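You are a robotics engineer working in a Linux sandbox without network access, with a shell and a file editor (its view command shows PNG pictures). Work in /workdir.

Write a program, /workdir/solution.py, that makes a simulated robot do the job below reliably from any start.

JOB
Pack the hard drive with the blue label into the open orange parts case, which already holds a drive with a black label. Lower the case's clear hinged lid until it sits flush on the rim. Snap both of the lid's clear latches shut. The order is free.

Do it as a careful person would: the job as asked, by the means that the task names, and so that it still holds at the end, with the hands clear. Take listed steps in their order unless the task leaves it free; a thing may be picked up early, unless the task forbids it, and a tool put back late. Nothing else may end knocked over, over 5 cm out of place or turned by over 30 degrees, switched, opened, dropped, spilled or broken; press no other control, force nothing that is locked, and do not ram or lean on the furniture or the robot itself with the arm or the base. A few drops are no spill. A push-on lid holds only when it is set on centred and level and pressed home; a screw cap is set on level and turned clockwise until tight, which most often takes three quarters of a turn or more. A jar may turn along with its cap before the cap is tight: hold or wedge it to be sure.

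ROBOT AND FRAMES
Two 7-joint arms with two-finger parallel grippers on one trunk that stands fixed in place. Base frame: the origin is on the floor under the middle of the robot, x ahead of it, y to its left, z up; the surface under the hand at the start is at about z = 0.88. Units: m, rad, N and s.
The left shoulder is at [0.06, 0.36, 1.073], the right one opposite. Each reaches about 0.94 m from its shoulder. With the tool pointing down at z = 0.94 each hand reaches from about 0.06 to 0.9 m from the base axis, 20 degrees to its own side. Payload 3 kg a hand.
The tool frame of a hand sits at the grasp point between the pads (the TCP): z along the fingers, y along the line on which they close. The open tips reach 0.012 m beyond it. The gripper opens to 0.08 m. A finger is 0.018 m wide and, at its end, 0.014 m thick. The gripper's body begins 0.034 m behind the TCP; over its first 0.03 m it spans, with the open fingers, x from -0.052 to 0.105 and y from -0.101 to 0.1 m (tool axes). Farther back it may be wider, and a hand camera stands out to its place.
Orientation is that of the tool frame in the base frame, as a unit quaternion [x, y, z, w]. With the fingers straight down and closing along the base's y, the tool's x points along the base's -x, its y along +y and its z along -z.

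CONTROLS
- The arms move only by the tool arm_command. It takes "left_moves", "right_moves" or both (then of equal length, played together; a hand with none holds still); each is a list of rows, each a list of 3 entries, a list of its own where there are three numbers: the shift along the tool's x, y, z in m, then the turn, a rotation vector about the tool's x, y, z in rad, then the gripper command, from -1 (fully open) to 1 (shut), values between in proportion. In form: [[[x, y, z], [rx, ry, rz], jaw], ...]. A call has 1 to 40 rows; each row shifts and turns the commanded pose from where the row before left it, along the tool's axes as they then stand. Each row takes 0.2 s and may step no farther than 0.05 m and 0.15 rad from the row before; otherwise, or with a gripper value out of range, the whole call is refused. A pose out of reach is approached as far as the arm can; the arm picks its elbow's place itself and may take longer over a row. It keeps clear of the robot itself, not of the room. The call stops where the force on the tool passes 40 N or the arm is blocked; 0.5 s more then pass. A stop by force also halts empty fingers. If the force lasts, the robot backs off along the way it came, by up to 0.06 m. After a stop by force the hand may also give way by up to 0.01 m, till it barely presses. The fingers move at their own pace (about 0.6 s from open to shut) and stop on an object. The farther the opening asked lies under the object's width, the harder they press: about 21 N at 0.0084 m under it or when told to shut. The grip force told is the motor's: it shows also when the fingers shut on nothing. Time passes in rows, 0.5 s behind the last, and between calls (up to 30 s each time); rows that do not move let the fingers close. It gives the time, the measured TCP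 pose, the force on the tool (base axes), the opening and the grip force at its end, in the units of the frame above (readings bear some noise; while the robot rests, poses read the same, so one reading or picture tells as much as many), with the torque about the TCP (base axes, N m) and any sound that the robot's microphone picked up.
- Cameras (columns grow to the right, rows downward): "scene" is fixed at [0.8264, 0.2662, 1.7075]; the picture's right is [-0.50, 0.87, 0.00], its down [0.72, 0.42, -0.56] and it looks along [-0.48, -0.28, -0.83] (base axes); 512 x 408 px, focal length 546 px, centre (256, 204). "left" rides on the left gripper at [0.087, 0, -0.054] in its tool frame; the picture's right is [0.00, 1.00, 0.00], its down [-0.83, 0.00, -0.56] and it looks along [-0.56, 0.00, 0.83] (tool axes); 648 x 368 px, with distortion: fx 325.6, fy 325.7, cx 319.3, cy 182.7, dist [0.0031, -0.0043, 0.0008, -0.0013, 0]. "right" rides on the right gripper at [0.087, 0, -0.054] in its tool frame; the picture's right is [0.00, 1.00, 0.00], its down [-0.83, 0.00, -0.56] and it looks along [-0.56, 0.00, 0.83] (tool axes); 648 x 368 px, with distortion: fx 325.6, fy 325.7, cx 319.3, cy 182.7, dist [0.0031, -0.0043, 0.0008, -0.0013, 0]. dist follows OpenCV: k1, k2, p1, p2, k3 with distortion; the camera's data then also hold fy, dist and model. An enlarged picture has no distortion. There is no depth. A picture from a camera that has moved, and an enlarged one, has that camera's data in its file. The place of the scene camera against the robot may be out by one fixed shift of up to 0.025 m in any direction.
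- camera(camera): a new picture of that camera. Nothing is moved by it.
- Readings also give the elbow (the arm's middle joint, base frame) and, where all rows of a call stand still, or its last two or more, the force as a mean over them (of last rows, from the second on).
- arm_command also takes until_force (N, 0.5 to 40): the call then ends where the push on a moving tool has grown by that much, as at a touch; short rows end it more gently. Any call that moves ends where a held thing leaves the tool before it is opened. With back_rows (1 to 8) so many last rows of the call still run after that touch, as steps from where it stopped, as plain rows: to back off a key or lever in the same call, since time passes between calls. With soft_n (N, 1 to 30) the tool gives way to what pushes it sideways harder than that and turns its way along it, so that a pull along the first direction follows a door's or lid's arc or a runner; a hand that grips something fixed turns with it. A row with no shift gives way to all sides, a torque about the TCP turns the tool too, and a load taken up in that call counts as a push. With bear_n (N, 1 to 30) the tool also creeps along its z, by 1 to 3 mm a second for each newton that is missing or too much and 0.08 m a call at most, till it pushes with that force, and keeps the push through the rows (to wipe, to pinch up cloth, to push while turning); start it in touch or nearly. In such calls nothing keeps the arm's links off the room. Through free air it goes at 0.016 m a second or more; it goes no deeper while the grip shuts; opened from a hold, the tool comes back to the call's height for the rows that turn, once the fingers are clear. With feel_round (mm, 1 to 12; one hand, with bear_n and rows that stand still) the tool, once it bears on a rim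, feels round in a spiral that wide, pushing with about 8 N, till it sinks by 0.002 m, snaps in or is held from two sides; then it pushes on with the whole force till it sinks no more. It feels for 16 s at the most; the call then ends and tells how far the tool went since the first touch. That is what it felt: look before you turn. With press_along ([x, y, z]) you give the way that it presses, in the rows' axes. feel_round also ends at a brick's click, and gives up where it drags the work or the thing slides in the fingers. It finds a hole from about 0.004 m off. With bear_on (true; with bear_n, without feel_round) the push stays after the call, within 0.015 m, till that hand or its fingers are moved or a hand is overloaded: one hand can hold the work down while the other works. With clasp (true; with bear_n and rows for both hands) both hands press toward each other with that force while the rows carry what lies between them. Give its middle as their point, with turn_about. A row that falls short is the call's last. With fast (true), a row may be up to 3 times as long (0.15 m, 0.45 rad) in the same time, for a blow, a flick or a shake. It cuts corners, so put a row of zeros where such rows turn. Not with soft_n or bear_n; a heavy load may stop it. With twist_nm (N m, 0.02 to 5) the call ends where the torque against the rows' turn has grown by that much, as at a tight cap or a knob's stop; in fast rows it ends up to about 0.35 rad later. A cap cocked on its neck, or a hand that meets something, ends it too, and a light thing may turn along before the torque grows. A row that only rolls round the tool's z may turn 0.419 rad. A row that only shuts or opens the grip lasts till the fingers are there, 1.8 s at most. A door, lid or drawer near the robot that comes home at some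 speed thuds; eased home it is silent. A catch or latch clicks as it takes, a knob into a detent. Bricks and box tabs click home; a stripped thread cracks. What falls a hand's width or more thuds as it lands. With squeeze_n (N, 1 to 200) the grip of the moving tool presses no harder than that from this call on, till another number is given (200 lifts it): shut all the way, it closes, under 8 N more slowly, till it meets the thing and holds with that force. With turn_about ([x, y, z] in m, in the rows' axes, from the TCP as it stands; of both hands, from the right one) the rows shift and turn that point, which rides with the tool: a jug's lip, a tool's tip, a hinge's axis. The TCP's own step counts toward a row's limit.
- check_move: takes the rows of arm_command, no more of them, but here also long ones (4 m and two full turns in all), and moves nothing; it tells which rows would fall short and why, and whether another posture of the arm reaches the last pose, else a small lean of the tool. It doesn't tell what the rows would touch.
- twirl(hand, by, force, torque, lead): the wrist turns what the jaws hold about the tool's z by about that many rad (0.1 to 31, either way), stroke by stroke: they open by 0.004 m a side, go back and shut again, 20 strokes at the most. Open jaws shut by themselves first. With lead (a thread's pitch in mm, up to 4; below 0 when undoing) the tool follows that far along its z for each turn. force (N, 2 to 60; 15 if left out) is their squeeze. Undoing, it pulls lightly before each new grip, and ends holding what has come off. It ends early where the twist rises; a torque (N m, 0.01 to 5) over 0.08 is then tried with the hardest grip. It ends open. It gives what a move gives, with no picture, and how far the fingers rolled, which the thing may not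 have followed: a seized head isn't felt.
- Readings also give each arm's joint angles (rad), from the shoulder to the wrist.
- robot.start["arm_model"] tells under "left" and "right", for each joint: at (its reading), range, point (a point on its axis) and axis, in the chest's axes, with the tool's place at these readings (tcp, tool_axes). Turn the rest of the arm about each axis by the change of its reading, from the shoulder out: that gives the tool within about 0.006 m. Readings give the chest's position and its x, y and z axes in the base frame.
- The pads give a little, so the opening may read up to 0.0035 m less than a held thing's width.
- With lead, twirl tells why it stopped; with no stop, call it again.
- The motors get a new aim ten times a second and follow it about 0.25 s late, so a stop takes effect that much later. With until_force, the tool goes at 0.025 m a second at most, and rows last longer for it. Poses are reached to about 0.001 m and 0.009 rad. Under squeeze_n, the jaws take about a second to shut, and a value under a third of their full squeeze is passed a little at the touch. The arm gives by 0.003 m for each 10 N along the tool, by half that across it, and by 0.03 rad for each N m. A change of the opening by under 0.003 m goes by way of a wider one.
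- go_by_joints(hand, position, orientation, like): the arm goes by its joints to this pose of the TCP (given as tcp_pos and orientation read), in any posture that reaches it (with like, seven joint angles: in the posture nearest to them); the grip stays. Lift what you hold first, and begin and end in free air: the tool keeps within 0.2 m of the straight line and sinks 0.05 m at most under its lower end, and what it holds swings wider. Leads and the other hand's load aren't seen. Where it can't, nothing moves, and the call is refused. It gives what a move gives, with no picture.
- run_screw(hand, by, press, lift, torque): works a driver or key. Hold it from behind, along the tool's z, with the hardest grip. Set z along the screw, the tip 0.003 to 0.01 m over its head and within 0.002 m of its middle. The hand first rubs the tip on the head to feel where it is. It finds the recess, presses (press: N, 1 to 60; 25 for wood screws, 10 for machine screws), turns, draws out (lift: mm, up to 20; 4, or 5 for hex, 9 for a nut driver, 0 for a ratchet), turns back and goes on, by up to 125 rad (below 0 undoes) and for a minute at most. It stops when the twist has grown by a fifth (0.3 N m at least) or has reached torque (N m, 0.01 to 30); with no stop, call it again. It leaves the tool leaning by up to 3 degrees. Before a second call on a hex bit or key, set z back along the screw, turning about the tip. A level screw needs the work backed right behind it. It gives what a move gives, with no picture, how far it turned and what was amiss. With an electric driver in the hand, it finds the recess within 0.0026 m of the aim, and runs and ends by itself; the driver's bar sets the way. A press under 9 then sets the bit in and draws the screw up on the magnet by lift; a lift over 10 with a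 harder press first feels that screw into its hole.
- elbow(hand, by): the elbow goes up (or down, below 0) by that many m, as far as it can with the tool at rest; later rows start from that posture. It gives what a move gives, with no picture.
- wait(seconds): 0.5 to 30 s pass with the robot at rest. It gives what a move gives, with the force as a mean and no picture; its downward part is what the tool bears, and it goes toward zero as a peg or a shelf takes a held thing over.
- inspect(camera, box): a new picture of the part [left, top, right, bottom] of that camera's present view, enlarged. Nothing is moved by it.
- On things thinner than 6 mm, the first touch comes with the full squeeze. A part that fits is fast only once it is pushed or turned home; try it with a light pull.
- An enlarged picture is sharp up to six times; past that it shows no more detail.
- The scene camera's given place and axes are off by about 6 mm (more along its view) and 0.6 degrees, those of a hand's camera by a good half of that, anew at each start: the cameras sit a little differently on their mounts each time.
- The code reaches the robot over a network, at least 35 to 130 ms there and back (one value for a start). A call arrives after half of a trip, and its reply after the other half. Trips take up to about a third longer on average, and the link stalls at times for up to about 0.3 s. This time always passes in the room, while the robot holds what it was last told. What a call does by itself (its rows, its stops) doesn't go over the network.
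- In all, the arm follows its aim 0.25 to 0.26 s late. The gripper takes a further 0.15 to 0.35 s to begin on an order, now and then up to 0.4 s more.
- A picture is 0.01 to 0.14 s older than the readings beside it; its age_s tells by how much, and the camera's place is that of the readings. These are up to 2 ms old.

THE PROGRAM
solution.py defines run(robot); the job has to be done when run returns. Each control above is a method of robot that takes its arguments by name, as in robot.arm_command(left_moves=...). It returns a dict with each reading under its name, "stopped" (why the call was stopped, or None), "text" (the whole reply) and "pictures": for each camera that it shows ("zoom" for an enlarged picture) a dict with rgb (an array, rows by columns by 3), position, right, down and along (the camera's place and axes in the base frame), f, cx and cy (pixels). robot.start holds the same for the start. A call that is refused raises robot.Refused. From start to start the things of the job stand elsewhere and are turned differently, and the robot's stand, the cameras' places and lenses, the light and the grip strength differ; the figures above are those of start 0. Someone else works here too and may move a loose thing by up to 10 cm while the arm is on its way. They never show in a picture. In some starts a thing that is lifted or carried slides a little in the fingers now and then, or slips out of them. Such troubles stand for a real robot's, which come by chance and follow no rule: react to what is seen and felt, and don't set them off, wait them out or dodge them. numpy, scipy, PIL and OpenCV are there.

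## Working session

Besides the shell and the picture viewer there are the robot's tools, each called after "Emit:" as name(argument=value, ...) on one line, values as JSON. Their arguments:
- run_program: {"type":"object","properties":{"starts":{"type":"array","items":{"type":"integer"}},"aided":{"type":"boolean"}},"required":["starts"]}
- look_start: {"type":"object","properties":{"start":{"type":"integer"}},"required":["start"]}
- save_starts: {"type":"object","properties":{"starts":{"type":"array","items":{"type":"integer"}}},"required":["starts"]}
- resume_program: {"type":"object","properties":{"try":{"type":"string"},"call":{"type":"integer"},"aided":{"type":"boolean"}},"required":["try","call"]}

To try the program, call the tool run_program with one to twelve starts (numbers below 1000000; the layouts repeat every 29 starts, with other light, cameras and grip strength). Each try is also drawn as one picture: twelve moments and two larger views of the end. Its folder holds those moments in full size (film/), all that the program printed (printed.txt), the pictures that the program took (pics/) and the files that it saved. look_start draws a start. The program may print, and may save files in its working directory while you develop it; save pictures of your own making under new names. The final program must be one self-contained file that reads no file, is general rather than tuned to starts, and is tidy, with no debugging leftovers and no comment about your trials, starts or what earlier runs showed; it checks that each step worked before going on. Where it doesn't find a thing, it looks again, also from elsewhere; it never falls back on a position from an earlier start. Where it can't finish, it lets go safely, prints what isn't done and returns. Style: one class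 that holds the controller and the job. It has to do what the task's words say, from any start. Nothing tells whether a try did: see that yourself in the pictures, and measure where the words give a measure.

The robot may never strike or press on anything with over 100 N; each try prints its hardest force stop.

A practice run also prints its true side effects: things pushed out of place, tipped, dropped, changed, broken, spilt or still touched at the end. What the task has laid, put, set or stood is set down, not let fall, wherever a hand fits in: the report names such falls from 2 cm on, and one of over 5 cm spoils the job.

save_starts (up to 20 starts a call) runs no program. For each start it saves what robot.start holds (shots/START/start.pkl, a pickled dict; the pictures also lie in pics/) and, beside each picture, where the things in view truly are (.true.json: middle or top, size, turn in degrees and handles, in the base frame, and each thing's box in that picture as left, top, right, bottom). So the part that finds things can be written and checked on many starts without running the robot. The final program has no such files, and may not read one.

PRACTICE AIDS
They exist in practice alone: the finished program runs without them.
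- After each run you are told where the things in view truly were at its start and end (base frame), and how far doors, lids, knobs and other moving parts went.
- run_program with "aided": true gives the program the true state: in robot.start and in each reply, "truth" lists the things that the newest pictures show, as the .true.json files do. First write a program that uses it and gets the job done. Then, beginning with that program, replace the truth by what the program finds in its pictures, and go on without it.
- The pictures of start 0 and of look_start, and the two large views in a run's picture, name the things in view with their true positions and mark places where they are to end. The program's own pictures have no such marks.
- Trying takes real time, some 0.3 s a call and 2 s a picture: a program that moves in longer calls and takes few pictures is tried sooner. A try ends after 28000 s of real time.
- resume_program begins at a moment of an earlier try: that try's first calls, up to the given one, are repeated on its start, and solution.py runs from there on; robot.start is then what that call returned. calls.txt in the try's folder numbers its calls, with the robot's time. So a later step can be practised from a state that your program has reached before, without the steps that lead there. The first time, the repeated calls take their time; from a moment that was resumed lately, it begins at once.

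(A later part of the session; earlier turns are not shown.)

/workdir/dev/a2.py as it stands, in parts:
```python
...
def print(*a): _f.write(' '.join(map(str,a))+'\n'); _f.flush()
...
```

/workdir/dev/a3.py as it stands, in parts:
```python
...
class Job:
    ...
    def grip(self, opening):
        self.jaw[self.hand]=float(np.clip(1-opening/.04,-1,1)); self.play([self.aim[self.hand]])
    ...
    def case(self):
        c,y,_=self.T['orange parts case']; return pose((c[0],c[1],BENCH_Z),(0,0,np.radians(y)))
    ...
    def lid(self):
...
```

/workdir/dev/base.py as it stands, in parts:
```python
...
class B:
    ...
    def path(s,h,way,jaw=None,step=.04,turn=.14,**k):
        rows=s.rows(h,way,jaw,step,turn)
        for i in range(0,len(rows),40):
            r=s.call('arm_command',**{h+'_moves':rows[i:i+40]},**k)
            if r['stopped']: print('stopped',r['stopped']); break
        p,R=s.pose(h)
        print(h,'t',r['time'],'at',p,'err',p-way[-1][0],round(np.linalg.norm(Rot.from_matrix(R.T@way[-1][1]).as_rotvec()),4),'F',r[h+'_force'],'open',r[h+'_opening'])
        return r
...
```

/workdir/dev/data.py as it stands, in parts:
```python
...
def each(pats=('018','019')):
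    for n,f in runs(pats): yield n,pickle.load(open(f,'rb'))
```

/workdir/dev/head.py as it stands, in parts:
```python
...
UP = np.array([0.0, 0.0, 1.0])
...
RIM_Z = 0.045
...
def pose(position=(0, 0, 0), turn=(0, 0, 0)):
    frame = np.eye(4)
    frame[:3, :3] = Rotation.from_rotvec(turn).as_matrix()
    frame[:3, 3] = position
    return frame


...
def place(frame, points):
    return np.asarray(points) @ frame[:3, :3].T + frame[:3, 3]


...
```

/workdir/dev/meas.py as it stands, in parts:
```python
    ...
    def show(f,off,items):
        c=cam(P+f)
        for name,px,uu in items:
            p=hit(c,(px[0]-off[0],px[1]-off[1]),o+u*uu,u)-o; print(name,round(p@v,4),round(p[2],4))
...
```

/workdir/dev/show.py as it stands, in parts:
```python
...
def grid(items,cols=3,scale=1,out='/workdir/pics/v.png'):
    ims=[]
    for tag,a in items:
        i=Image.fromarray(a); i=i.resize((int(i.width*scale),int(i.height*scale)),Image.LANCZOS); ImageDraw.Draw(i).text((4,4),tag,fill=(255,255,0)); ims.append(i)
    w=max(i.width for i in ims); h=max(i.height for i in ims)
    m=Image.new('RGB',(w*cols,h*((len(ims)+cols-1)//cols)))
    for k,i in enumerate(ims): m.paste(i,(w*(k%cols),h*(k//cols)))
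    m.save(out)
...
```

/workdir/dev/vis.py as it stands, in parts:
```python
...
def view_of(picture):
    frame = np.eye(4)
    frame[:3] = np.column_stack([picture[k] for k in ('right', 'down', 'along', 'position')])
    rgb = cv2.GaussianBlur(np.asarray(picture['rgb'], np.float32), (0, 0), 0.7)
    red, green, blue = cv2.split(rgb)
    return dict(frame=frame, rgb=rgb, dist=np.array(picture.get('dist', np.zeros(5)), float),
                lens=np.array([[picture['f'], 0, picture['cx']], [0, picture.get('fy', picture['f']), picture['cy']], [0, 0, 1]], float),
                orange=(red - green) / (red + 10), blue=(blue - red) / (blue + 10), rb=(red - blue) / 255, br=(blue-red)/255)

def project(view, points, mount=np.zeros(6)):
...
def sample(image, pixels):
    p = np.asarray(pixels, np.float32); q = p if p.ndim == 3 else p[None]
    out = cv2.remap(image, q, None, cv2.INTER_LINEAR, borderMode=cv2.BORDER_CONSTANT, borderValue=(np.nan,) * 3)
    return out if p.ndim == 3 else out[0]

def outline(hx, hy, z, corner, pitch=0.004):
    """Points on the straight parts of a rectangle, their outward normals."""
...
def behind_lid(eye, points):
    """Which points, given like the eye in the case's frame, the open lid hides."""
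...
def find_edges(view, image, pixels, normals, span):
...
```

```bash
cd /workdir; cat >> dev/vis.py <<'E'

RIM = outline(0.0982, 0.0541, RIM_Z, 0.018)

def trace(view, image, frame, shape, mount, span):
    """Finds the edge, where image falls outward, near each point of a shape."""
    points, normals = shape
    pixels, ahead, outside = [project(view, place(frame, points + d), mount) for d in (0, 1e-3 * np.cross(UP, normals), 1e-3 * normals)]
    across = (ahead - pixels)[:, ::-1] * (1, -1)
    across *= (np.sign((across * (outside - pixels)).sum(1)) / (np.linalg.norm(across, axis=1) + 1e-9))[:, None]
    offset, strength = find_edges(view, image, pixels, across, span)
    return pixels + offset[:, None] * across, across, strength

def shifted(frame, x): return frame @ pose(x[:3], x[3:6])

def adjust(sightings, frame, spread, mount, mount_spread):
    """sightings: (view, points, pixels, across)."""
    scale = np.r_[spread, mount_spread, 0.5]; free = scale > 0
    def misfit(y):
        x = np.zeros(13); x[free] = y * scale[free]
        moved = shifted(frame, x)
        return np.concatenate([((project(v, place(moved, p), mount + x[6:12]) - q) * n).sum(1) - x[12] for v, p, q, n in sightings])
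    y = np.zeros(free.sum())
    r = misfit(y); J = np.array([(misfit(y + 1e-3 * e) - r) / 1e-3 for e in np.eye(len(y))]).T
    for width in (30, 8, 3, 1.5, 1, .7, .7):
        w = 1 / (1 + (r / width) ** 2) / 0.5 ** 2
        y -= np.linalg.solve(J.T @ (J * w[:, None]) + np.eye(len(y)), J.T @ (w * r) + y)
        r = misfit(y)
    x = np.zeros(13); x[free] = y * scale[free]
    return x, r
E
cat > dev/t2.py <<'E'
import sys; sys.path.insert(0,'/workdir/dev')
from vis import *; from data import *
np.set_printoptions(precision=1,suppress=True,linewidth=170,sign=' ')
def tcase(e):
    c,y,_=e['T']['orange parts case']; return pose((c[0],c[1],.88),(0,0,np.radians(y)))
def tdrive(e):
    c,y,_=e['T']['hard drive']; return pose((c[0],c[1],.88),(0,0,np.radians(y)))
MS=np.array([.003,.003,.007,.006,.006,.006])
def calib(E,zs=0):
    V=[view_of(e['pic']) for e in E]; C=tcase(E[-1]); m=np.zeros(6); x=np.zeros(13)
    for span in(10,4,2):
        S=[]
        for v in V:
            q,n,st=trace(v,v['rb'],shifted(C,x),RIM,x[6:12],span); eye=place(np.linalg.inv(C),v['frame'][:3,3])
            ok=(st>.07)&~behind_lid(eye,RIM[0])&(q[:,1]<262)&(sample(v['orange'],q-2.5*n)>.38); S.append((v,RIM[0][ok],q[ok],n[ok]))
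        x,r=adjust(S,C,[.02,.02,zs,0,0,.1],m,MS)
    return x[6:12],shifted(C,x)
def mounts(L,survey=True,zs=0):
    M={}
    for hand in('left','right'):
        E=[e for e in L if e['cam']==hand and (e['tag'][:3]=='cal' or (survey and e['tag']=='survey'))]
        if sum(e['tag'][:3]=='cal' for e in E)>=3: M[hand]=calib(E,zs)
    return M
if __name__=='__main__':
  for survey,zs in((True,0),(False,0),(False,.002)):
    R={t:[] for t in('drive_high','drive_mid','drive_low','drive_at')}; Z=[]
    for name,L in each():
        M=mounts(L,survey,zs); Z+=[C[2,3]-.88 for m,C in M.values()]
        for e in L:
            if e['tag'] not in R or e['cam'] not in M: continue
            v=view_of(e['pic']); D=tdrive(e); m=M[e['cam']][0]
            gx,gy=np.meshgrid(np.arange(-.06,.06,.0002),np.arange(-.045,.045,.0002)); G=np.stack([gx,gy,gx*0+.0096],-1)
            top=np.nan_to_num(sample(v['br'],project(v,place(D,G),m))); blue=np.nanpercentile(top,85); 
            def cross(p,x):
                i=np.where(p>(blue+np.median(p[(abs(x)>x.max()-.014)&(abs(x)<x.max()-.011)]))/2)[0]; return (x[i[0]],x[i[-1]]) if len(i) else (np.nan,)*2
            a=cross(top[(abs(gy[:,0])>.009)&(abs(gy[:,0])<.016)].mean(0),gx[0]); b=cross(top[:,abs(gx[0])<.015].mean(1),gy[:,0])
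            R[e['tag']].append([(a[0]+a[1])/2,a[1]-a[0],(b[0]+b[1])/2,b[1]-b[0]])
    print('survey',survey,zs,'z',np.mean(Z)*1e3,np.std(Z)*1e3)
    for t,r in R.items():
        r=np.array(r)*1e3; med=np.nanmedian(r,0); print(t,len(r),med,'mad',np.nanmedian(abs(r-med),0)*1.48,'p90',np.nanpercentile(abs(r-med),90,axis=0))
E
python3 dev/t2.py
```

```text
survey True 0 z 0.0 0.0
drive_high 18 [ 5.7 69.  -0.1 51.2] mad [ 0.8  0.3  0.7  0.3] p90 [ 1.1  0.4  1.4  0.2]
drive_mid 18 [ 5.9 68.8 -0.  50.8] mad [ 1.3  0.3  0.8  0.3] p90 [ 1.6  0.4  1.2  0.4]
drive_low 18 [ 4.8 68.3 -0.4 50. ] mad [ 3.2  0.4  0.7  0.3] p90 [ 4.2  0.8  2.5  0.8]
drive_at 15 [ 0.3 66.8 -0.  48.8] mad [ 8.4  1.2  0.4  0.3] p90 [  9.2  37.    1.8   0.9]
survey False 0 z 0.0 0.0
drive_high 18 [  5.7  69.    0.1  51.2] mad [ 0.9  0.3  1.   0.3] p90 [ 1.1  0.2  1.5  0.4]
drive_mid 18 [ 6.  68.8 -0.1 51. ] mad [ 1.4  0.3  0.7  0.3] p90 [ 1.8  0.4  1.5  0.5]
drive_low 18 [ 4.5 68.4 -0.3 50.2] mad [ 3.2  0.6  1.   0.6] p90 [ 3.9  0.8  2.4  1.3]
drive_at 15 [ 0.7 67.  -0.2 49. ] mad [ 7.3  1.5  1.   0.6] p90 [  9.4  35.7   1.6   1.6]
survey False 0.002 z 0.29219540135139166 1.5077033998206733
drive_high 18 [  5.6  69.1   0.2  51.2] mad [ 0.9  0.1  0.9  0.3] p90 [ 1.   0.5  1.4  0.5]
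drive_mid 18 [  5.4  68.8   0.1  51. ] mad [ 1.1  0.4  0.5  0.4] p90 [ 1.4  0.9  1.1  0.9]
drive_low 18 [ 4.  68.2 -0.1 50.2] mad [ 2.9  0.6  1.2  0.6] p90 [ 5.8  1.7  1.8  2.9]
drive_at 15 [  3.9  66.6   0.1  49. ] mad [ 5.8  1.8  1.3  0.9] p90 [ 7.8  4.6  1.4  2.3]
```

```bash
cd /workdir; cat > dev/t3.py <<'E'
import sys; sys.path.insert(0,'/workdir/dev')
from t2 import *
np.set_printoptions(precision=2,suppress=True,linewidth=170,sign=' ')
P0,N0=outline(.0345,.0255,.0095,.004,.003); P0[:,0]+=.0058
def lab(d): return P0+N0*[d[0]-.0345,d[1]-.0255,0]+[0,0,d[2]-.0095]
def rim(d): return RIM[0]+RIM[1]*[d[3]-.0982,d[4]-.0541,0]+[0,0,d[5]-.045]
sets=[]
for name,L in each():
    M=mounts(L)
    k=max(i for i,e in enumerate(L) if e['tag']=='drive_at'); DV=L[k-3:k+1]; hand=DV[0]['cam']; m,C=M[hand]; D=tdrive(DV[0])
    S=[]
    for e in L:
        if e['cam']==hand and e['tag'][:3] in('cal','sur'):
            v=view_of(e['pic']); q,n,st=trace(v,v['rb'],C,RIM,m,2); eye=place(np.linalg.inv(C),v['frame'][:3,3])
            ok=(st>.07)&~behind_lid(eye,RIM[0])&(q[:,1]<262)&(sample(v['orange'],q-2.5*n)>.38); S.append((0,v,ok,q[ok],n[ok]))
    for e,span in zip(DV,(4,7,14,24)):
        v=view_of(e['pic']); q,n,st=trace(v,v['br'],D,(P0,N0),m,span); ok=(st>.06)&((q[:,1]<255)|(abs(q[:,0]-320)<100))&(q[:,1]<360)&(sample(v['blue'],q-3*n)>.25)&(sample(v['blue'],q+4*n)<.15); S.append((1,v,ok,q[ok],n[ok]))
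    def res(x,d,S=S,C=C,D=D):
        F=[C@pose((x[6],x[7],0),(0,0,x[8])),D@pose((x[9],x[10],0),(0,0,x[11]))]; P=[rim(d),lab(d)]
        return np.concatenate([((project(v,place(F[k],P[k][ok]),x[:6])-q)*n).sum(1)-x[12+k] for k,v,ok,q,n in S]+[x[:6]/MS*.8,x[12:]*1.6])
    sets.append((name,res,np.r_[m,np.zeros(8)],C,tcase(L[1])))
d=np.array([.0345,.0255,.0095,.0982,.0541,.045]); I=np.eye(14)*1e-5
for it in range(5):
    H=np.zeros((6,6)); g=np.zeros(6); keep=[]
    for _,res,x,_,_ in sets:
        r=res(x,d); w=1/np.sqrt(1+(r/(.7 if it>1 else 8))**2); w[-8:]=1
        Jx=np.array([(res(x+e,d)-r)/1e-5 for e in I]).T*w[:,None]; Jd=np.array([(res(x,d+e)-r)/1e-5 for e in np.eye(6)*1e-5]).T*w[:,None]; r=r*w
        P=np.linalg.pinv(Jx); Jp=Jd-Jx@(P@Jd); H+=Jp.T@Jp; g+=Jp.T@r; keep.append((P,Jd,r))
    dd=-np.linalg.solve(H,g); d+=dd
    for (_,res,x,_,_),(P,Jd,r) in zip(sets,keep): x-=P@(r+Jd@dd)
print(d*1e3,np.sqrt(np.diag(np.linalg.inv(H)))*.3e3)
for name,res,x,C,T in sets:
    c=np.linalg.inv(T)@C@pose((x[6],x[7],0),(0,0,x[8]))
    print(name[4:],'%.2f'%np.median(abs(res(x,d))),x[:3]*1e3,np.degrees(x[3:6]),'case',c[:2,3]*1e3,'%.2f'%np.degrees(c[1,0]),'drive',x[9:11]*1e3,'%.2f'%np.degrees(x[11]),x[12:])
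X=np.array([s[2] for s in sets]); print(X.mean(0)*1e3); print(X.std(0)*1e3)
E
python3 dev/t3.py
```

```text
[ 35.04  26.     8.57  98.55  54.39  45.98] [ 0.02  0.01  0.07  0.04  0.04  0.07]
start1 0.14 [-2.63 -2.28  0.19] [-0.34  0.11  0.25] case [ 0.78 -0.45] -0.05 drive [-0.38  0.84] -0.36 [-0.04  0.34]
start2 0.14 [ 2.77  0.27 -2.9 ] [ 0.1   0.32  0.04] case [ 1.1   0.45] 0.17 drive [ 1.64  0.22] 0.10 [ 0.12  0.22]
start4 0.11 [ 1.54 -0.08 -4.87] [-0.34 -0.17  0.34] case [-1.08  0.46] 0.24 drive [-0.15  0.96] -0.73 [-0.05  0.13]
start5 0.12 [-0.52  1.55  5.26] [-0.04 -0.13 -0.07] case [ 0.43 -1.18] -0.03 drive [ 0.82 -0.9 ] -0.10 [ 0.02  0.28]
start6 0.14 [-2.26  1.32  0.33] [-0.1  -0.24  0.28] case [ 0.23 -0.84] -0.52 drive [ 0.62 -0.29] -0.59 [ 0.05  0.17]
start7 0.13 [ 0.07  0.85  2.11] [-0.05 -0.    0.14] case [ 0.81 -1.2 ] -0.29 drive [ 0.13 -1.4 ] -0.10 [-0.06  0.01]
start8 0.10 [-0.63 -2.1   3.59] [-0.06  0.04  0.11] case [ 1.1  0.2] 0.50 drive [-1.06  0.3 ] 0.80 [ 0.05  0.14]
start9 0.14 [ 2.27 -2.04 -4.58] [-0.37  0.2   0.13] case [-1.08 -0.62] -0.07 drive [-1.15 -0.59] 0.25 [ 0.05  0.24]
start11 0.20 [ 2.51  2.48 -0.17] [-0.11  0.06  0.62] case [ 0.94 -1.11] -0.89 drive [ 0.65 -1.23] 0.08 [-0.12  0.14]
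start15 0.17 [ 1.01 -0.55 -0.55] [-0.09 -0.14 -0.17] case [-1.28  0.06] 0.46 drive [-0.77 -0.01] 0.16 [ 0.01  0.13]
start16 0.21 [ 1.34  0.34 -1.64] [-0.09 -0.11  0.11] case [ 0.52  0.59] 0.11 drive [ 0.74 -0.01] 0.08 [ 0.02  0.19]
start22 0.31 [-1.51 -4.01 10.86] [-0.18 -0.38  0.27] case [-1.09  0.5 ] 0.25 drive [ 1.59  1.51] -0.10 [ 0.05  0.02]
start25 0.12 [-2.14 -1.86  4.19] [-0.    0.07  0.29] case [ 0.44  0.38] 0.46 drive [-0.79  0.35] -0.48 [-0.02  0.14]
[  0.14  -0.47   0.91  -2.26  -0.5    3.15  -0.01   0.01  -1.43   0.15  -0.02  -1.34   6.02 164.62]
[  1.83   1.8    4.17   2.39   3.2    3.32   0.03   0.04   2.92   0.91   0.83   6.73  60.73  87.96]
```

```bash
cd /workdir; cat > dev/t4.py <<'E'
import sys; sys.path.insert(0,'/workdir/dev')
from t2 import *; from show import grid
def lidpose(e):
    t={x['name']:x for x in e['truth']}; lid=t['parts case lid']; c=np.array(lid['centre'])
    l,r=[np.array(t[k+' case latch']['pivot']) for k in('left','right')]; u=r-l; yaw=np.arctan2(u[1],u[0])
    return pose((c[0],c[1],.88),(0,0,yaw))
if __name__=='__main__':
  it=[]; acc=[]
  for name,L in each():
    M=mounts(L); row=[]
    for e in L:
        if e['tag'] in('closed','end'):
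            v=view_of(e['pic']); m=M[e['cam']][0]; C=lidpose(e)
            gx,gy=np.meshgrid(np.arange(-.13,.13,.001),np.arange(.08,-.11,-.001)); G=np.stack([gx,gy,gx*0+.055],-1)
            top=np.nan_to_num(sample(v['rgb'],project(v,place(C,G),m))); it.append((name[9:]+e['tag'],top.astype(np.uint8)))
            if e['tag']=='closed': acc.append(top)
  grid(it[:23]+[('mean',np.mean(acc,0).astype(np.uint8))],6,1)
E
python3 dev/t4.py
```

```text
(no output)
```

View /workdir/pics/v.png

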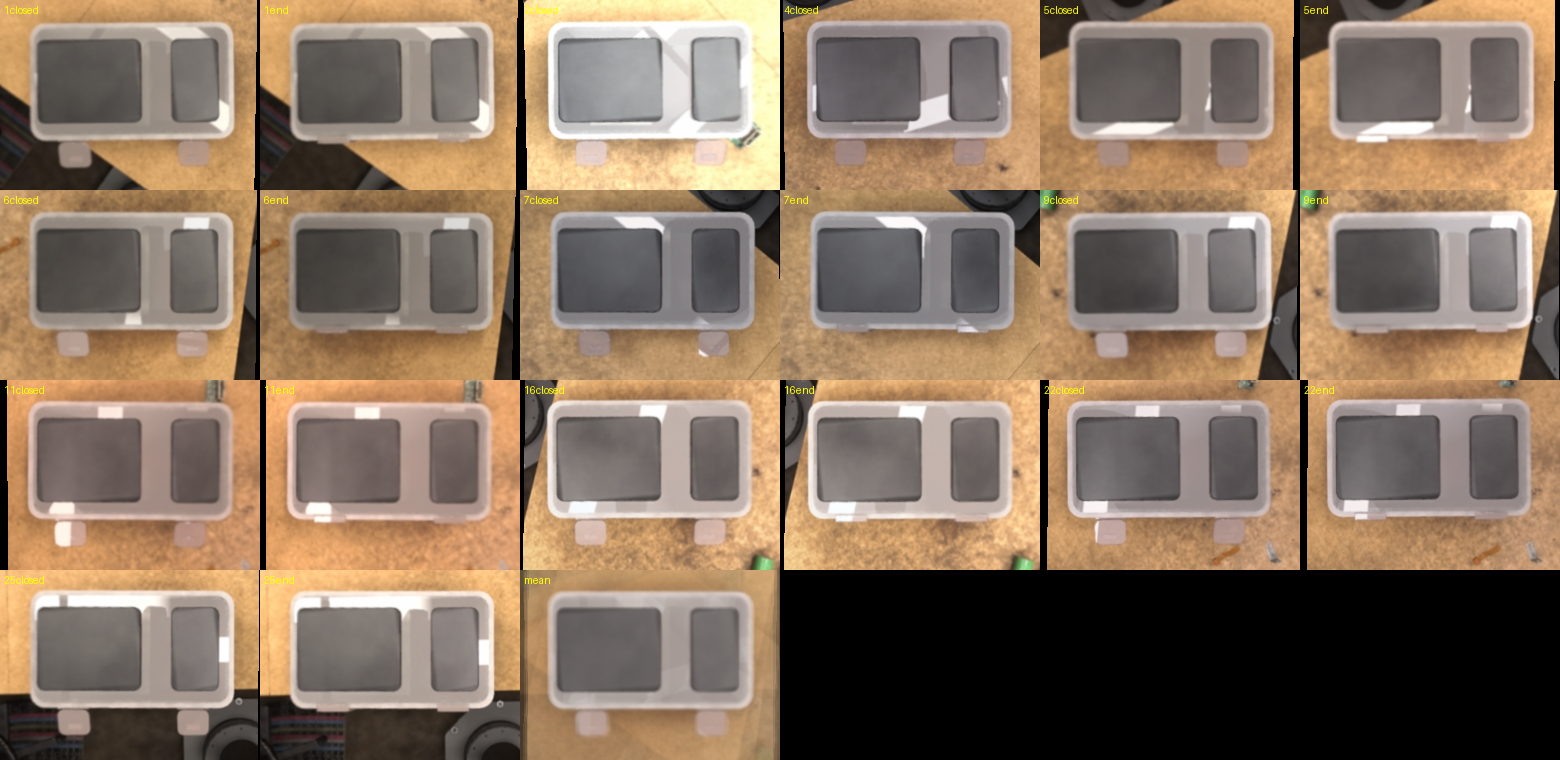

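```bash
cd /workdir; cat > dev/p1.py <<'E'
"""Packs the blue-labelled drive into the parts case, lowers the lid and snaps its latches.

Poses are 4 x 4 matrices. The frames of the case and of the drive lie in the middle of their
undersides, x along their length; the case's y points from the latches to the hinge.
"""
from types import SimpleNamespace

import cv2
import numpy as np
from scipy.linalg import block_diag
from scipy.spatial.transform import Rotation

HANDS = ("left", "right")
UP = np.array([0.0, 0.0, 1.0])
BENCH_Z = 0.88
CRUISE_Z = BENCH_Z + 0.24  # the fingertips clear the open lid
MAX_ROWS = 40

# The hand and the arm.
DOWNWARD = np.diag([-1.0, 1.0, -1.0])
OPEN = 0.08
TIP = 0.012
FINGER = 0.014
CAMERA = np.array([0.087, 0.0, -0.054])
CAMERA_TILT = np.radians(34)
MOUNT_DOUBT = np.diag([0.003, 0.003, 0.007, 0.006, 0.006, 0.006])
UPPER_ARM, FOREARM, FOREARM_KINK = 0.327, 0.393, 0.21
WRIST_LENGTH, WRIST_OFFSET = 0.207, 0.088

# The drive and its grip.
DRIVE = np.array([0.100, 0.070, 0.0095])
LABEL_HALF = np.array([0.035, 0.026, 0.0])
LABEL_MIDDLE = np.array([0.006, 0.0, 0.009])
LEAN = np.radians(12)  # keeps the hand's body off the open lid
GRASP_Z = 0.014  # the TCP's height when the leaning fingertips touch down

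# The case.
RIM_HALF = np.array([0.0984, 0.0543, 0.0])
RIM_Z = 0.0455
STACK_Z = 0.0135  # the top of the drive that is already in it
HINGE = np.array([0.0, 0.0585, 0.050])
LID_TOP_Z = 0.055
LATCH_X = 0.061
LATCH_PIVOT = np.array([0.0, -0.0605, 0.052])
LATCH_REACH = 0.143  # from the hinge to the tip of an open latch
FORK = 0.04  # the opening with which the fingers straddle the lid
CASE_BOXES = np.array([[(-0.105, -0.062, 0), (0.105, -0.054, 0.046)],
                       [(-0.105, -0.062, 0), (-0.096, 0.062, 0.046)],
                       [(0.096, -0.062, 0), (0.105, 0.062, 0.046)],
                       [(-0.105, 0.055, 0), (0.105, 0.072, 0.168)],
                       [(-0.082, 0.055, 0), (0.082, 0.068, 0.194)]])

# How far a fit may shift and turn a thing in its own frame.
LEVEL = (0.02, 0.02, 0.001, 0.0, 0.0, 0.2)
ANYHOW = (0.02, 0.02, 0.02, 0.4, 0.4, 0.2)
IN_HAND = (0.005, 0.002, 0.006, 0.05, 0.15, 0.03)


# Geometry

def pose(position=(0, 0, 0), turn=(0, 0, 0)):
    frame = np.eye(4)
    frame[:3, :3] = Rotation.from_rotvec(turn).as_matrix()
    frame[:3, 3] = position
    return frame


def tool_pose(position, yaw, lean=0.0):
    """Fingers down. At yaw 0 the camera is on the robot's side; the hand leans to that side."""
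    frame = pose(position, yaw * UP) @ pose(turn=(0, -lean, 0))
    frame[:3, :3] = frame[:3, :3] @ DOWNWARD
    return frame


def gaze(target, yaw, tilt, distance):
    """The tool pose from which the hand's camera sees the target a little above the fingers."""
    frame = tool_pose((0, 0, 0), yaw, tilt - CAMERA_TILT)
    sight = CAMERA_TILT - 0.08
    frame[:3, 3] = target - distance * frame[:3, :3] @ (-np.sin(sight), 0, np.cos(sight))
    return frame @ pose(-CAMERA)


def raised(frame, by):
    return pose(UP * by) @ frame


def at_height(frame, z):
    return raised(frame, z - frame[2, 3])


def place(frame, points):
    return np.asarray(points) @ frame[:3, :3].T + frame[:3, 3]


def relative(frame, points):
    return (np.asarray(points) - frame[:3, 3]) @ frame[:3, :3]


def apart(one, other):
    return np.linalg.norm(one[:3, 3] - other[:3, 3])


def wrap(angle):
    return (angle + np.pi) % (2 * np.pi) - np.pi


def heading(frame):
    return np.arctan2(frame[1, 0], frame[0, 0])


def yaw_and_lean(tool):
    turn = Rotation.from_matrix(tool[:3, :3] @ DOWNWARD)
    _, _, z, w = turn.as_quat()
    yaw = wrap(2 * np.arctan2(z, w))
    return yaw, (Rotation.from_rotvec(-yaw * UP) * turn).as_rotvec()


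def yaw_of(tool):
    return yaw_and_lean(tool)[0]


def upright(tool, z):
    return tool_pose((tool[0, 3], tool[1, 3], z), yaw_of(tool))


def line(start, goal, step=0.035, turn=None):
    """Tool poses, one a row, on the straight way to the goal, turning by that much in yaw."""
    (yaw, lean), (goal_yaw, goal_lean) = yaw_and_lean(start), yaw_and_lean(goal)
    turn = wrap(goal_yaw - yaw) if turn is None else turn
    swing = abs(turn) + np.linalg.norm(goal_lean - lean)
    count = int(max(apart(start, goal) / step, swing / 0.14)) + 1
    return [pose(start[:3, 3] * (1 - t) + goal[:3, 3] * t, (yaw + t * turn) * UP)
            @ pose(turn=lean * (1 - t) + goal_lean * t) @ tool_pose((0, 0, 0), 0)
            for t in np.arange(1, count + 1) / count]


def block(low, high, pitch=0.012):
    """Points on the faces of a box."""
    axes = [np.linspace(a, b, int(np.ceil((b - a) / pitch)) + 1) for a, b in zip(low, high)]
    grid = np.stack(np.meshgrid(*axes), -1).reshape(-1, 3)
    return grid[(np.isclose(grid, low) | np.isclose(grid, high)).any(1)]


HAND_POINTS = np.vstack([
    block((-0.018, -0.101, -0.045), (0.018, 0.101, -0.032)),
    block((-0.032, -0.104, -0.107), (0.032, 0.104, -0.06), 0.02),
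    block((-0.046, -0.06, -0.25), (0.07, 0.06, -0.107), 0.025),
    block((-0.052, -0.018, -0.08), (-0.025, 0.018, -0.043)),
    block((0.03, -0.014, -0.09), (0.107, 0.014, -0.046)),
    *[block((-0.01, 0.04, -0.032), (0.01, 0.065, -0.015)) * (1, side, 1) for side in (1, -1)],
    *[block((-0.009, 0.04, -0.015), (0.009, 0.054, TIP)) * (1, side, 1) for side in (1, -1)]])
DRIVE_POINTS = block(-DRIVE * (0.5, 0.5, 0), DRIVE * (0.5, 0.5, 1))


def lift_needed(case, points, margin):
    """How far the points must rise to pass over the open case with that margin."""
    local = relative(case, points)[:, None]
    gap = np.maximum(CASE_BOXES[:, 0] - local, local - CASE_BOXES[:, 1])
    over = np.linalg.norm(np.maximum(gap[..., :2], 0), axis=2) < margin
    return np.max((CASE_BOXES[:, 1, 2] + margin - local[..., 2])[over], initial=0.0)


def over_opening(case, points, slack=0.0):
    return bool((np.abs(relative(case, points))[..., :2] < RIM_HALF[:2] + slack).all())


def strain(shoulder, tools):
    """How near the poses take an arm to full stretch, a full fold or a straight wrist; 1 is at it."""
    worst = 0.0
    for tool in tools:
        fingers = tool[:3, 2]
        wrist = tool[:3, 3] - WRIST_LENGTH * fingers - shoulder
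        outward = wrist - (wrist @ fingers) * fingers
        wrist -= WRIST_OFFSET * outward / np.linalg.norm(outward)
        span, level = np.linalg.norm(wrist), np.linalg.norm(wrist[:2])
        cosine = (span ** 2 + FOREARM ** 2 - UPPER_ARM ** 2) / (2 * span * FOREARM)
        forearm = np.arctan2(wrist[2], level) - np.arccos(min(cosine, 1)) - FOREARM_KINK
        bend = forearm - np.arctan2(fingers[2], fingers[:2] @ wrist[:2] / level)
        worst = max(worst, (span - 0.55) / 0.145, (0.33 - span) / 0.12, (0.8 - bend) / 0.9)
    return worst


# Vision

def outline(middle, half, corner, pitch=0.004):
    """Points on the straight parts of a level rectangle's sides, and their outward normals."""
    points, normals = [], []
    for normal in np.array([(1.0, 0, 0), (-1, 0, 0), (0, 1, 0), (0, -1, 0)]):
        along = np.cross(UP, normal)
        reach = abs(along @ half) - corner
        for t in np.linspace(-reach, reach, int(2 * reach / pitch) + 1):
            points.append(middle + normal * half + t * along)
            normals.append(normal)
    return np.array(points), np.array(normals)


def shape(edge, fill, *outlines):
    """An outline across which a view's edge image falls and its fill image goes from 1 to 0."""
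    points, normals = (np.vstack(parts) for parts in zip(*outlines))
    return SimpleNamespace(edge=edge, fill=fill, points=points, normals=normals)


RIM = shape("warmth", "orange", outline(UP * RIM_Z, RIM_HALF, 0.018))
LABEL = shape("coolness", "blue", outline(LABEL_MIDDLE, LABEL_HALF, 0.004, 0.003))
LID_PANELS = shape("darkness", "shade",
                   outline((-0.0415, 0, LID_TOP_Z), (0.0525, 0.042, 0), 0.009),
                   outline((0.064, 0, LID_TOP_Z), (0.024, 0.042, 0), 0.009))


def view_of(picture, mount):
    """A picture's camera, corrected by its mount's error, and the images in which things show."""
    frame = np.eye(4)
    frame[:3] = np.column_stack([picture[key] for key in ("right", "down", "along", "position")])
    lens = np.array([[picture["f"], 0, picture["cx"]],
                     [0, picture.get("fy", picture["f"]), picture["cy"]], [0, 0, 1]], float)
    rgb = cv2.GaussianBlur(np.asarray(picture["rgb"], np.float32), (0, 0), 0.7)
    red, green, blue = cv2.split(rgb)
    darkness = -np.log(green + 10)
    images = {"rgb": rgb, "warmth": (red - blue) / 255, "coolness": (blue - red) / 255,
              "darkness": darkness,
              "orange": np.clip(((red - green) / (red + 10) - 0.28) / 0.16, 0, 1),
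              "blue": np.clip(((blue - red) / (blue + 10) - 0.18) / 0.16, 0, 1),
              "shade": np.clip(0.5 + 15 * (darkness - cv2.GaussianBlur(darkness, (0, 0), 5)), 0, 1)}
    return SimpleNamespace(frame=frame @ mount, lens=lens, images=images,
                           dist=np.array(picture.get("dist", np.zeros(5)), float))


def project(view, points, correction=np.eye(4)):
    local = relative(view.frame @ correction, points)
    x, y = np.moveaxis(np.clip(local[..., :2] / np.maximum(local[..., 2:], 1e-3), -2, 2), -1, 0)
    k1, k2, p1, p2, k3 = view.dist
    square = x * x + y * y
    radial = 1 + square * (k1 + square * (k2 + square * k3))
    bent = np.stack([x * radial + 2 * p1 * x * y + p2 * (square + 2 * x * x),
                     y * radial + 2 * p2 * x * y + p1 * (square + 2 * y * y)], -1)
    return bent * np.diag(view.lens)[:2] + view.lens[:2, 2]


def sample(view, image, pixels):
    """An image's values at a list or grid of pixels; NaN outside the picture."""
    grid = np.array(pixels, np.float32, ndmin=3)
    values = cv2.remap(view.images[image], grid, None, cv2.INTER_LINEAR,
                       borderMode=cv2.BORDER_CONSTANT, borderValue=(np.nan,) * 3)
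    return values if np.ndim(pixels) == 3 else values[0]


def colour(view, frame, points):
    return np.median(sample(view, "rgb", project(view, place(frame, points))), axis=0)


def patch(xs, ys, z):
    grid = np.meshgrid(np.linspace(*xs, 9), np.linspace(*ys, 9), [z])
    return np.stack(grid, -1).reshape(-1, 3)


def behind_lid(view, case, points):
    """Which points of the case the open lid hides."""
    eye = relative(case, view.frame[:3, 3])
    hidden = (points[:, 1] > 0.05) & (eye[1] > 0.045)
    for y in (0.057, 0.072):
        share = (y - points[:, 1]) / (eye[1] - points[:, 1] + 1e-9)
        crossing = points + share[:, None] * (eye - points)
        hidden |= (share > 0) & (crossing[:, 2] < 0.196) & (abs(crossing[:, 0]) < 0.11)
    return hidden


def search(views, thing, middle, extent, yaws, pitch=0.003):
    """The best match of a level shape within the extent round the middle: (score, frame)."""
    xs, ys = (np.arange(c - e, c + e, pitch) for c, e in zip(middle, extent))
    grid = np.stack(np.meshgrid(xs, ys, [BENCH_Z + thing.points[0, 2]], indexing="ij"), -1)[:, :, 0]
    tops = np.array([sample(view, thing.fill, project(view, grid)) for view in views])
    top = (np.nansum(tops, 0) / np.maximum(np.isfinite(tops).sum(0), 1)).astype(np.float32)
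    radius = int(np.linalg.norm(thing.points[:, :2], axis=1).max() / pitch) + 3
    matches = []
    for yaw in yaws:
        kernel = np.zeros((2 * radius + 1,) * 2, np.float32)
        for side in (-1, 1):
            ring = place(pose(turn=yaw * UP), thing.points + 0.004 * side * thing.normals)
            cells = np.round(ring[:, :2] / pitch).astype(int) + radius
            np.add.at(kernel, tuple(cells.T), -side / len(ring))
        scores = cv2.filter2D(top, -1, kernel, borderType=cv2.BORDER_REPLICATE)
        row, column = np.unravel_index(scores.argmax(), scores.shape)
        matches.append((scores[row, column], xs[row], ys[column], yaw))
    score, x, y, yaw = max(matches)
    return score, pose((x, y, BENCH_Z), yaw * UP)


def trace(view, thing, frame, correction, reach):
    """Looks for the shape's edge within reach (m) of where each of its points should show."""
    pixels, ahead, outside = (project(view, place(frame, thing.points + 1e-3 * way), correction)
                              for way in (0, np.cross(UP, thing.normals), thing.normals))
    across = (ahead - pixels)[:, ::-1] * (1, -1)
    across *= np.sign((across * (outside - pixels)).sum(1, keepdims=True))
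    across /= np.linalg.norm(across, axis=1, keepdims=True) + 1e-9
    scale = view.lens[0, 0] / max(apart(view.frame, frame), 0.05)
    steps = np.arange(-reach * scale - 2.5, reach * scale + 2.5, 0.5)
    profile = sample(view, thing.edge, pixels[:, None] + steps[:, None] * across[:, None])
    fall = np.nan_to_num(profile[:, :-4] - profile[:, 4:])
    peak = np.clip(fall.argmax(1), 1, fall.shape[1] - 2)
    before, at, after = (fall[np.arange(len(peak)), peak + k] for k in (-1, 0, 1))
    refinement = np.clip((before - after) / np.minimum(before - 2 * at + after, -1e-6), -1, 1)
    found = pixels + (steps[peak + 2] + 0.25 * refinement)[:, None] * across
    inner, outer = (sample(view, thing.fill, found + side * across) for side in (-2.8, 2.8))
    visible = np.isfinite(sample(view, thing.edge, pixels))
    if thing is RIM:
        visible &= ~behind_lid(view, frame, thing.points)
    good = visible & (at > 0.04) & (inner > 0.5) & (outer < 0.5)
    return SimpleNamespace(view=view, points=thing.points[good], found=found[good],
                           across=across[good], visible=visible.sum(), noise=0.4 + 0.0004 * scale)


def fit(views, thing, frame, freedom, reach, doubt=np.zeros((6, 6))):
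    """Fits a shape's pose to its edges in the views and, as far as it is in doubt, the camera's mount.

    The result's shares tell for each view how much of the visible outline lies on an edge.
    """
    basis = block_diag(np.diag(freedom), doubt, 0.5)
    values = np.zeros(13)

    def unpack(values):
        x = basis @ values
        return frame @ pose(x[:3], x[3:6]), pose(x[6:9], x[9:12]), x[12]

    def misfits(values):
        moved, correction, bleed = unpack(values)
        return [(((project(t.view, place(moved, t.points), correction) - t.found) * t.across).sum(1)
                 - bleed) / t.noise for t in traces]

    for span in (reach, reach / 2, 0.001, 0.001):
        traces = [trace(view, thing, *unpack(values)[:2], span) for view in views]
        errors = np.concatenate(misfits(values))
        slopes = np.column_stack([(np.concatenate(misfits(values + 1e-3 * unit)) - errors) / 1e-3
                                  for unit in np.eye(13)])
        for width in (1 + 500 * span, 1 + 150 * span, 1):
            weights = 0.25 / (1 + (errors / width) ** 2)
            information = slopes.T @ (slopes * weights[:, None]) + np.eye(13)
            change = np.linalg.solve(information, slopes.T @ (weights * errors) + values)
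            values, errors = values - change, errors - slopes @ change
    moved, correction, _ = unpack(values)
    shares = [(abs(e) < 1.5).sum() / max(t.visible, len(thing.points) / 3)
              for e, t in zip(misfits(values), traces)]
    covariance = (basis @ np.linalg.inv(information) @ basis.T)[6:12, 6:12]
    return SimpleNamespace(frame=moved, shares=np.array(shares), correction=correction,
                           doubt=np.linalg.cholesky(covariance + 1e-10 * np.eye(6)))


def with_hinge_behind(views, case):
    """Of the case's two headings, the one in which its orange inside is not seen through the lid."""
    points = RIM.points - 0.005 * RIM.normals

    def clash(frame):
        total = 0.0
        for view in views:
            hidden = behind_lid(view, frame, points) & (points[:, 1] < 0.045)
            total += np.nansum(sample(view, "orange", project(view, place(frame, points)))[hidden] - 0.3)
        return total

    return min(case, case @ pose(turn=np.pi * UP), key=clash)


def stack_x(views, case):
    """Where along the case a second drive rests well on the one that is in it."""
    points = patch((-0.08, 0.08), (-0.02, 0.02), STACK_Z)
    orange = np.array([sample(view, "orange", project(view, place(case, points))) for view in views])
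    covered = 1 - np.nan_to_num(orange).max(0)
    return 0.5 * (covered @ points[:, 0]) / max(covered.sum(), 1)


def with_right_end(views, drive):
    """Of the two drives that would carry this label, the one whose wide margin is seen."""
    def margin_break(frame):
        breaks = [np.linalg.norm(colour(view, frame, patch((-0.048, -0.042), (-0.025, 0.025), DRIVE[2]))
                                 - colour(view, frame, patch((-0.036, -0.032), (-0.025, 0.025), DRIVE[2])))
                  for view in views]
        return np.array(breaks)

    other = drive @ pose((2 * LABEL_MIDDLE[0], 0, 0), np.pi * UP)
    return other if np.nansum(margin_break(drive) - margin_break(other)) > 0 else drive


def label_poses(view):
    """Rough poses of a drive for each blue quadrangle that could be its label on or near the bench."""
    corners = LABEL_HALF * [(1, 1, 0), (1, -1, 0), (-1, -1, 0), (-1, 1, 0)]
    mask = cv2.morphologyEx(np.uint8(view.images["blue"] > 0.5), cv2.MORPH_CLOSE, np.ones((3, 3)))
    for contour in cv2.findContours(mask, cv2.RETR_EXTERNAL, cv2.CHAIN_APPROX_SIMPLE)[0]:
        hull = cv2.convexHull(contour)
        quadrangle = cv2.approxPolyDP(hull, 0.04 * cv2.arcLength(hull, True), True)
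        if cv2.contourArea(hull) < 300 or len(quadrangle) != 4:
            continue
        for first in (0, 1):
            pixels = np.roll(quadrangle, first, axis=0).astype(float)
            _, turns, shifts, _ = cv2.solvePnPGeneric(corners, pixels, view.lens, view.dist,
                                                      flags=cv2.SOLVEPNP_IPPE)
            for turn, shift in zip(turns, shifts):
                label = view.frame @ pose(shift.ravel(), turn.ravel())
                if label[2, 2] > 0.3 and -0.08 < label[2, 3] - BENCH_Z < 0.1:
                    yield label


def drive_in(view):
    """The pose of the blue-labelled drive in a view, or None. A level pose is preferred."""
    eye = view.frame[:3, 3]
    best, best_score = None, 0.75
    for label in label_poses(view):
        guesses = [(label, ANYHOW, 0.1)]
        for z in BENCH_Z + LABEL_MIDDLE[2] + np.array([0, STACK_Z]):
            middle = eye + (label[:3, 3] - eye) * (z - eye[2]) / (label[2, 3] - eye[2])
            guesses.append((pose(middle, heading(label) * UP), LEVEL, 0.0))
        for guess, freedom, handicap in guesses:
            found = fit([view], LABEL, guess @ pose(-LABEL_MIDDLE), freedom, 0.005)
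            margin = colour(view, found.frame, LABEL.points + 0.005 * LABEL.normals)
            metal = np.ptp(margin) < 0.36 * margin.max()
            score = found.shares[0] - handicap - abs(found.frame[2, 3] - BENCH_Z)
            if metal and score > best_score and -0.01 < found.frame[2, 3] - BENCH_Z < 0.07:
                best, best_score = found.frame, score
    return None if best is None else with_right_end([view], best)


def latch_sticks_out(view, case, x):
    """Whether an open latch's tab shows in front of the shut lid, by the colour steps at its sides."""
    steps = []
    for side in (-1, 1):
        tab, beside = (colour(view, case, patch(x + side * np.array(xs), (-0.077, -0.069), LATCH_PIVOT[2]))
                       for xs in ((0.007, 0.012), (0.021, 0.026)))
        steps.append((tab - beside) / max(tab.max(), beside.max()))
    return min(np.linalg.norm(step) for step in steps) > 0.1


E
cat > dev/t5.py <<'E'
import sys,time; sys.path.insert(0,'/workdir/dev')
exec(open('/workdir/dev/p1.py').read()); from data import *
np.set_printoptions(precision=2,suppress=True,linewidth=170,sign=' ')
def tcase(e):
    c,y,_=e['T']['orange parts case']; return pose((c[0],c[1],.88),(0,0,np.radians(y)))
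def tdrive(e):
    c,y,_=e['T']['hard drive']; return pose((c[0],c[1],c[2]-.005),(0,0,np.radians(y)))
def err(T,F):
    d=np.linalg.inv(T)@F; return np.r_[d[:3,3]*1e3,np.degrees(heading(d))]
YAWS=np.arange(0,np.pi,.06)
def calib(L,hand):
    V=[view_of(e['pic'],np.eye(4)) for e in L if e['cam']==hand and e['tag'][:3]=='cal']
    if len(V)<3: return None
    e=[e for e in L if e['cam']==hand and e['tag'][:3]=='cal'][0]; T=tcase(e)
    sc,C=search(V,RIM,T[:2,3]+[.03,-.03],(.2,.2),YAWS); C=with_hinge_behind(V,C); f=fit(V,RIM,C,LEVEL,.01,MOUNT_DOUBT)
    f.T=T; f.sc=sc; f.V=V; return f
if __name__=='__main__':
  for name,L in each(sys.argv[1:] or('018','019')):
    t=time.time(); v=view_of(L[0]['pic'],np.eye(4)); sc,C=search([v],RIM,(.52,0),(.35,.6),YAWS); t1=time.time(); D=drive_in(v); t2=time.time()
    e=err(tcase(L[0]),C); print(name[4:],'survey %.2f'%sc,e[:2].round(),'drive',None if D is None else err(tdrive(L[0]),D).round(),'t %.2f %.2f'%(t1-t,t2-t1))
    for hand in HANDS:
        f=calib(L,hand)
        if f: print('    ',hand[0],'%.2f'%f.sc,f.shares,err(f.T,f.frame),f.correction[:3,3]*1e3,'stack %.3f'%stack_x(f.V,f.frame))
E
python3 dev/t5.py
```

```text
start1 survey 0.75 [-0.  1.] drive [-1. -1. -0.  0.] t 0.37 0.05
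     r 0.80 [ 1.  1.  1.  1.] [ 0.81 -0.45  0.11  0.15] [-1.88 -1.35  1.56] stack -0.020
start2 survey 0.79 [-16.  -6.] drive [-2. -3. -0. -0.] t 0.34 0.04
     r 0.60 [ 1.  1.  1.  1.] [ 1.16  0.43 -0.1   0.14] [ 2.83 -0.52 -2.44] stack -0.013
start4 survey 0.62 [-4.  3.] drive [ 1.  4. -0.  1.] t 0.39 0.09
     r 0.84 [ 1.  1.  1.  1.] [-1.02  0.45 -0.09  0.6 ] [ 0.12  0.62 -3.63] stack -0.020
start5 survey 0.84 [ 5.  2.] drive [-1.  3.  0. -0.] t 0.35 0.03
     l 0.66 [ 1.    1.    1.    0.87] [ 0.7  -0.01 -0.12  0.07] [-2.54 -0.18  4.15] stack -0.020
     r 0.79 [ 1.  1.  1.  1.] [ 0.5  -1.19  0.14 -0.08] [-0.79  0.79  6.01] stack -0.020
start6 survey 0.98 [ 3. -6.] drive [ 3. -5. -0.  1.] t 0.30 0.05
     r 0.70 [ 1.    1.    0.62  1.  ] [  0.24  -0.82   0.31 179.76] [-2.47  1.52  1.32] stack 0.020
start7 survey 0.55 [ 4.  2.] drive [ 2. -0. -0.  0.] t 0.30 0.04
     l 0.80 [ 1.    1.    0.86  1.  ] [ 0.85 -0.24  0.1  -0.6 ] [ 0.11  0.02 -2.14] stack -0.019
     r 0.98 [ 1.  1.  1.  1.] [ 0.81 -1.18  0.05 -0.13] [ 0.03  0.7   3.94] stack -0.020
start8 survey 0.35 [23. -2.] drive [ 0.  3.  0.  1.] t 0.30 0.04
     r 0.86 [ 1.  1.  1.  1.] [ 1.09  0.17 -0.1   0.62] [-0.27 -1.3   4.12] stack -0.020
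start9 survey 0.98 [-1.  3.] drive [-1.  1. -0.  1.] t 0.31 0.04
     r 0.69 [ 1.  1.  1.  1.] [-1.03 -0.61 -0.11  0.1 ] [ 2.55  0.07 -3.02] stack -0.018
start11 survey 0.71 [-2. -4.] drive [-4. -3. -0.  1.] t 0.29 0.05
     r 0.66 [ 1.  1.  1.  1.] [ 0.95 -1.13 -0.38 -0.31] [ 1.79  2.07  0.96] stack -0.019
start15 survey 0.82 [-1. -4.] drive [-2. -2. -0.  0.] t 0.29 0.04
     l 0.91 [ 1.    1.    1.    0.65] [  -1.27    0.06   -0.07 -179.65] [ 1.33 -0.37  0.73] stack 0.020
start16 survey 0.64 [ 1. -0.] drive [ 2. -0. -0. -0.] t 0.30 0.07
     r 0.90 [ 1.  1.  1.  1.] [ 0.51  0.61 -0.57  0.31] [ 0.92  1.11 -1.09] stack -0.020
start22 survey 0.64 [-0.  8.] drive [-5.  1.  0.  1.] t 0.32 0.08
     l 0.64 [ 1.  1.  1.  1.] [-1.22 -0.16 -0.53  0.34] [-3.23 -1.34 -1.58] stack -0.017
     r 0.60 [ 1.    0.78  1.    1.  ] [-1.07  0.49  1.42  0.55] [-2.   -1.7   8.78] stack -0.020
start25 survey 0.94 [ 2.  8.] drive [-4.  3. -0. -1.] t 0.29 0.07
     l 0.81 [ 1.    1.    1.    0.64] [   0.43    0.37    0.46 -179.38] [-1.38 -1.91  4.45] stack 0.020
     r 0.52 [ 1.    0.87  1.    1.  ] [ 1.08  0.35  0.21 -0.18] [ 1.27 -2.87 -1.92] stack -0.020
```

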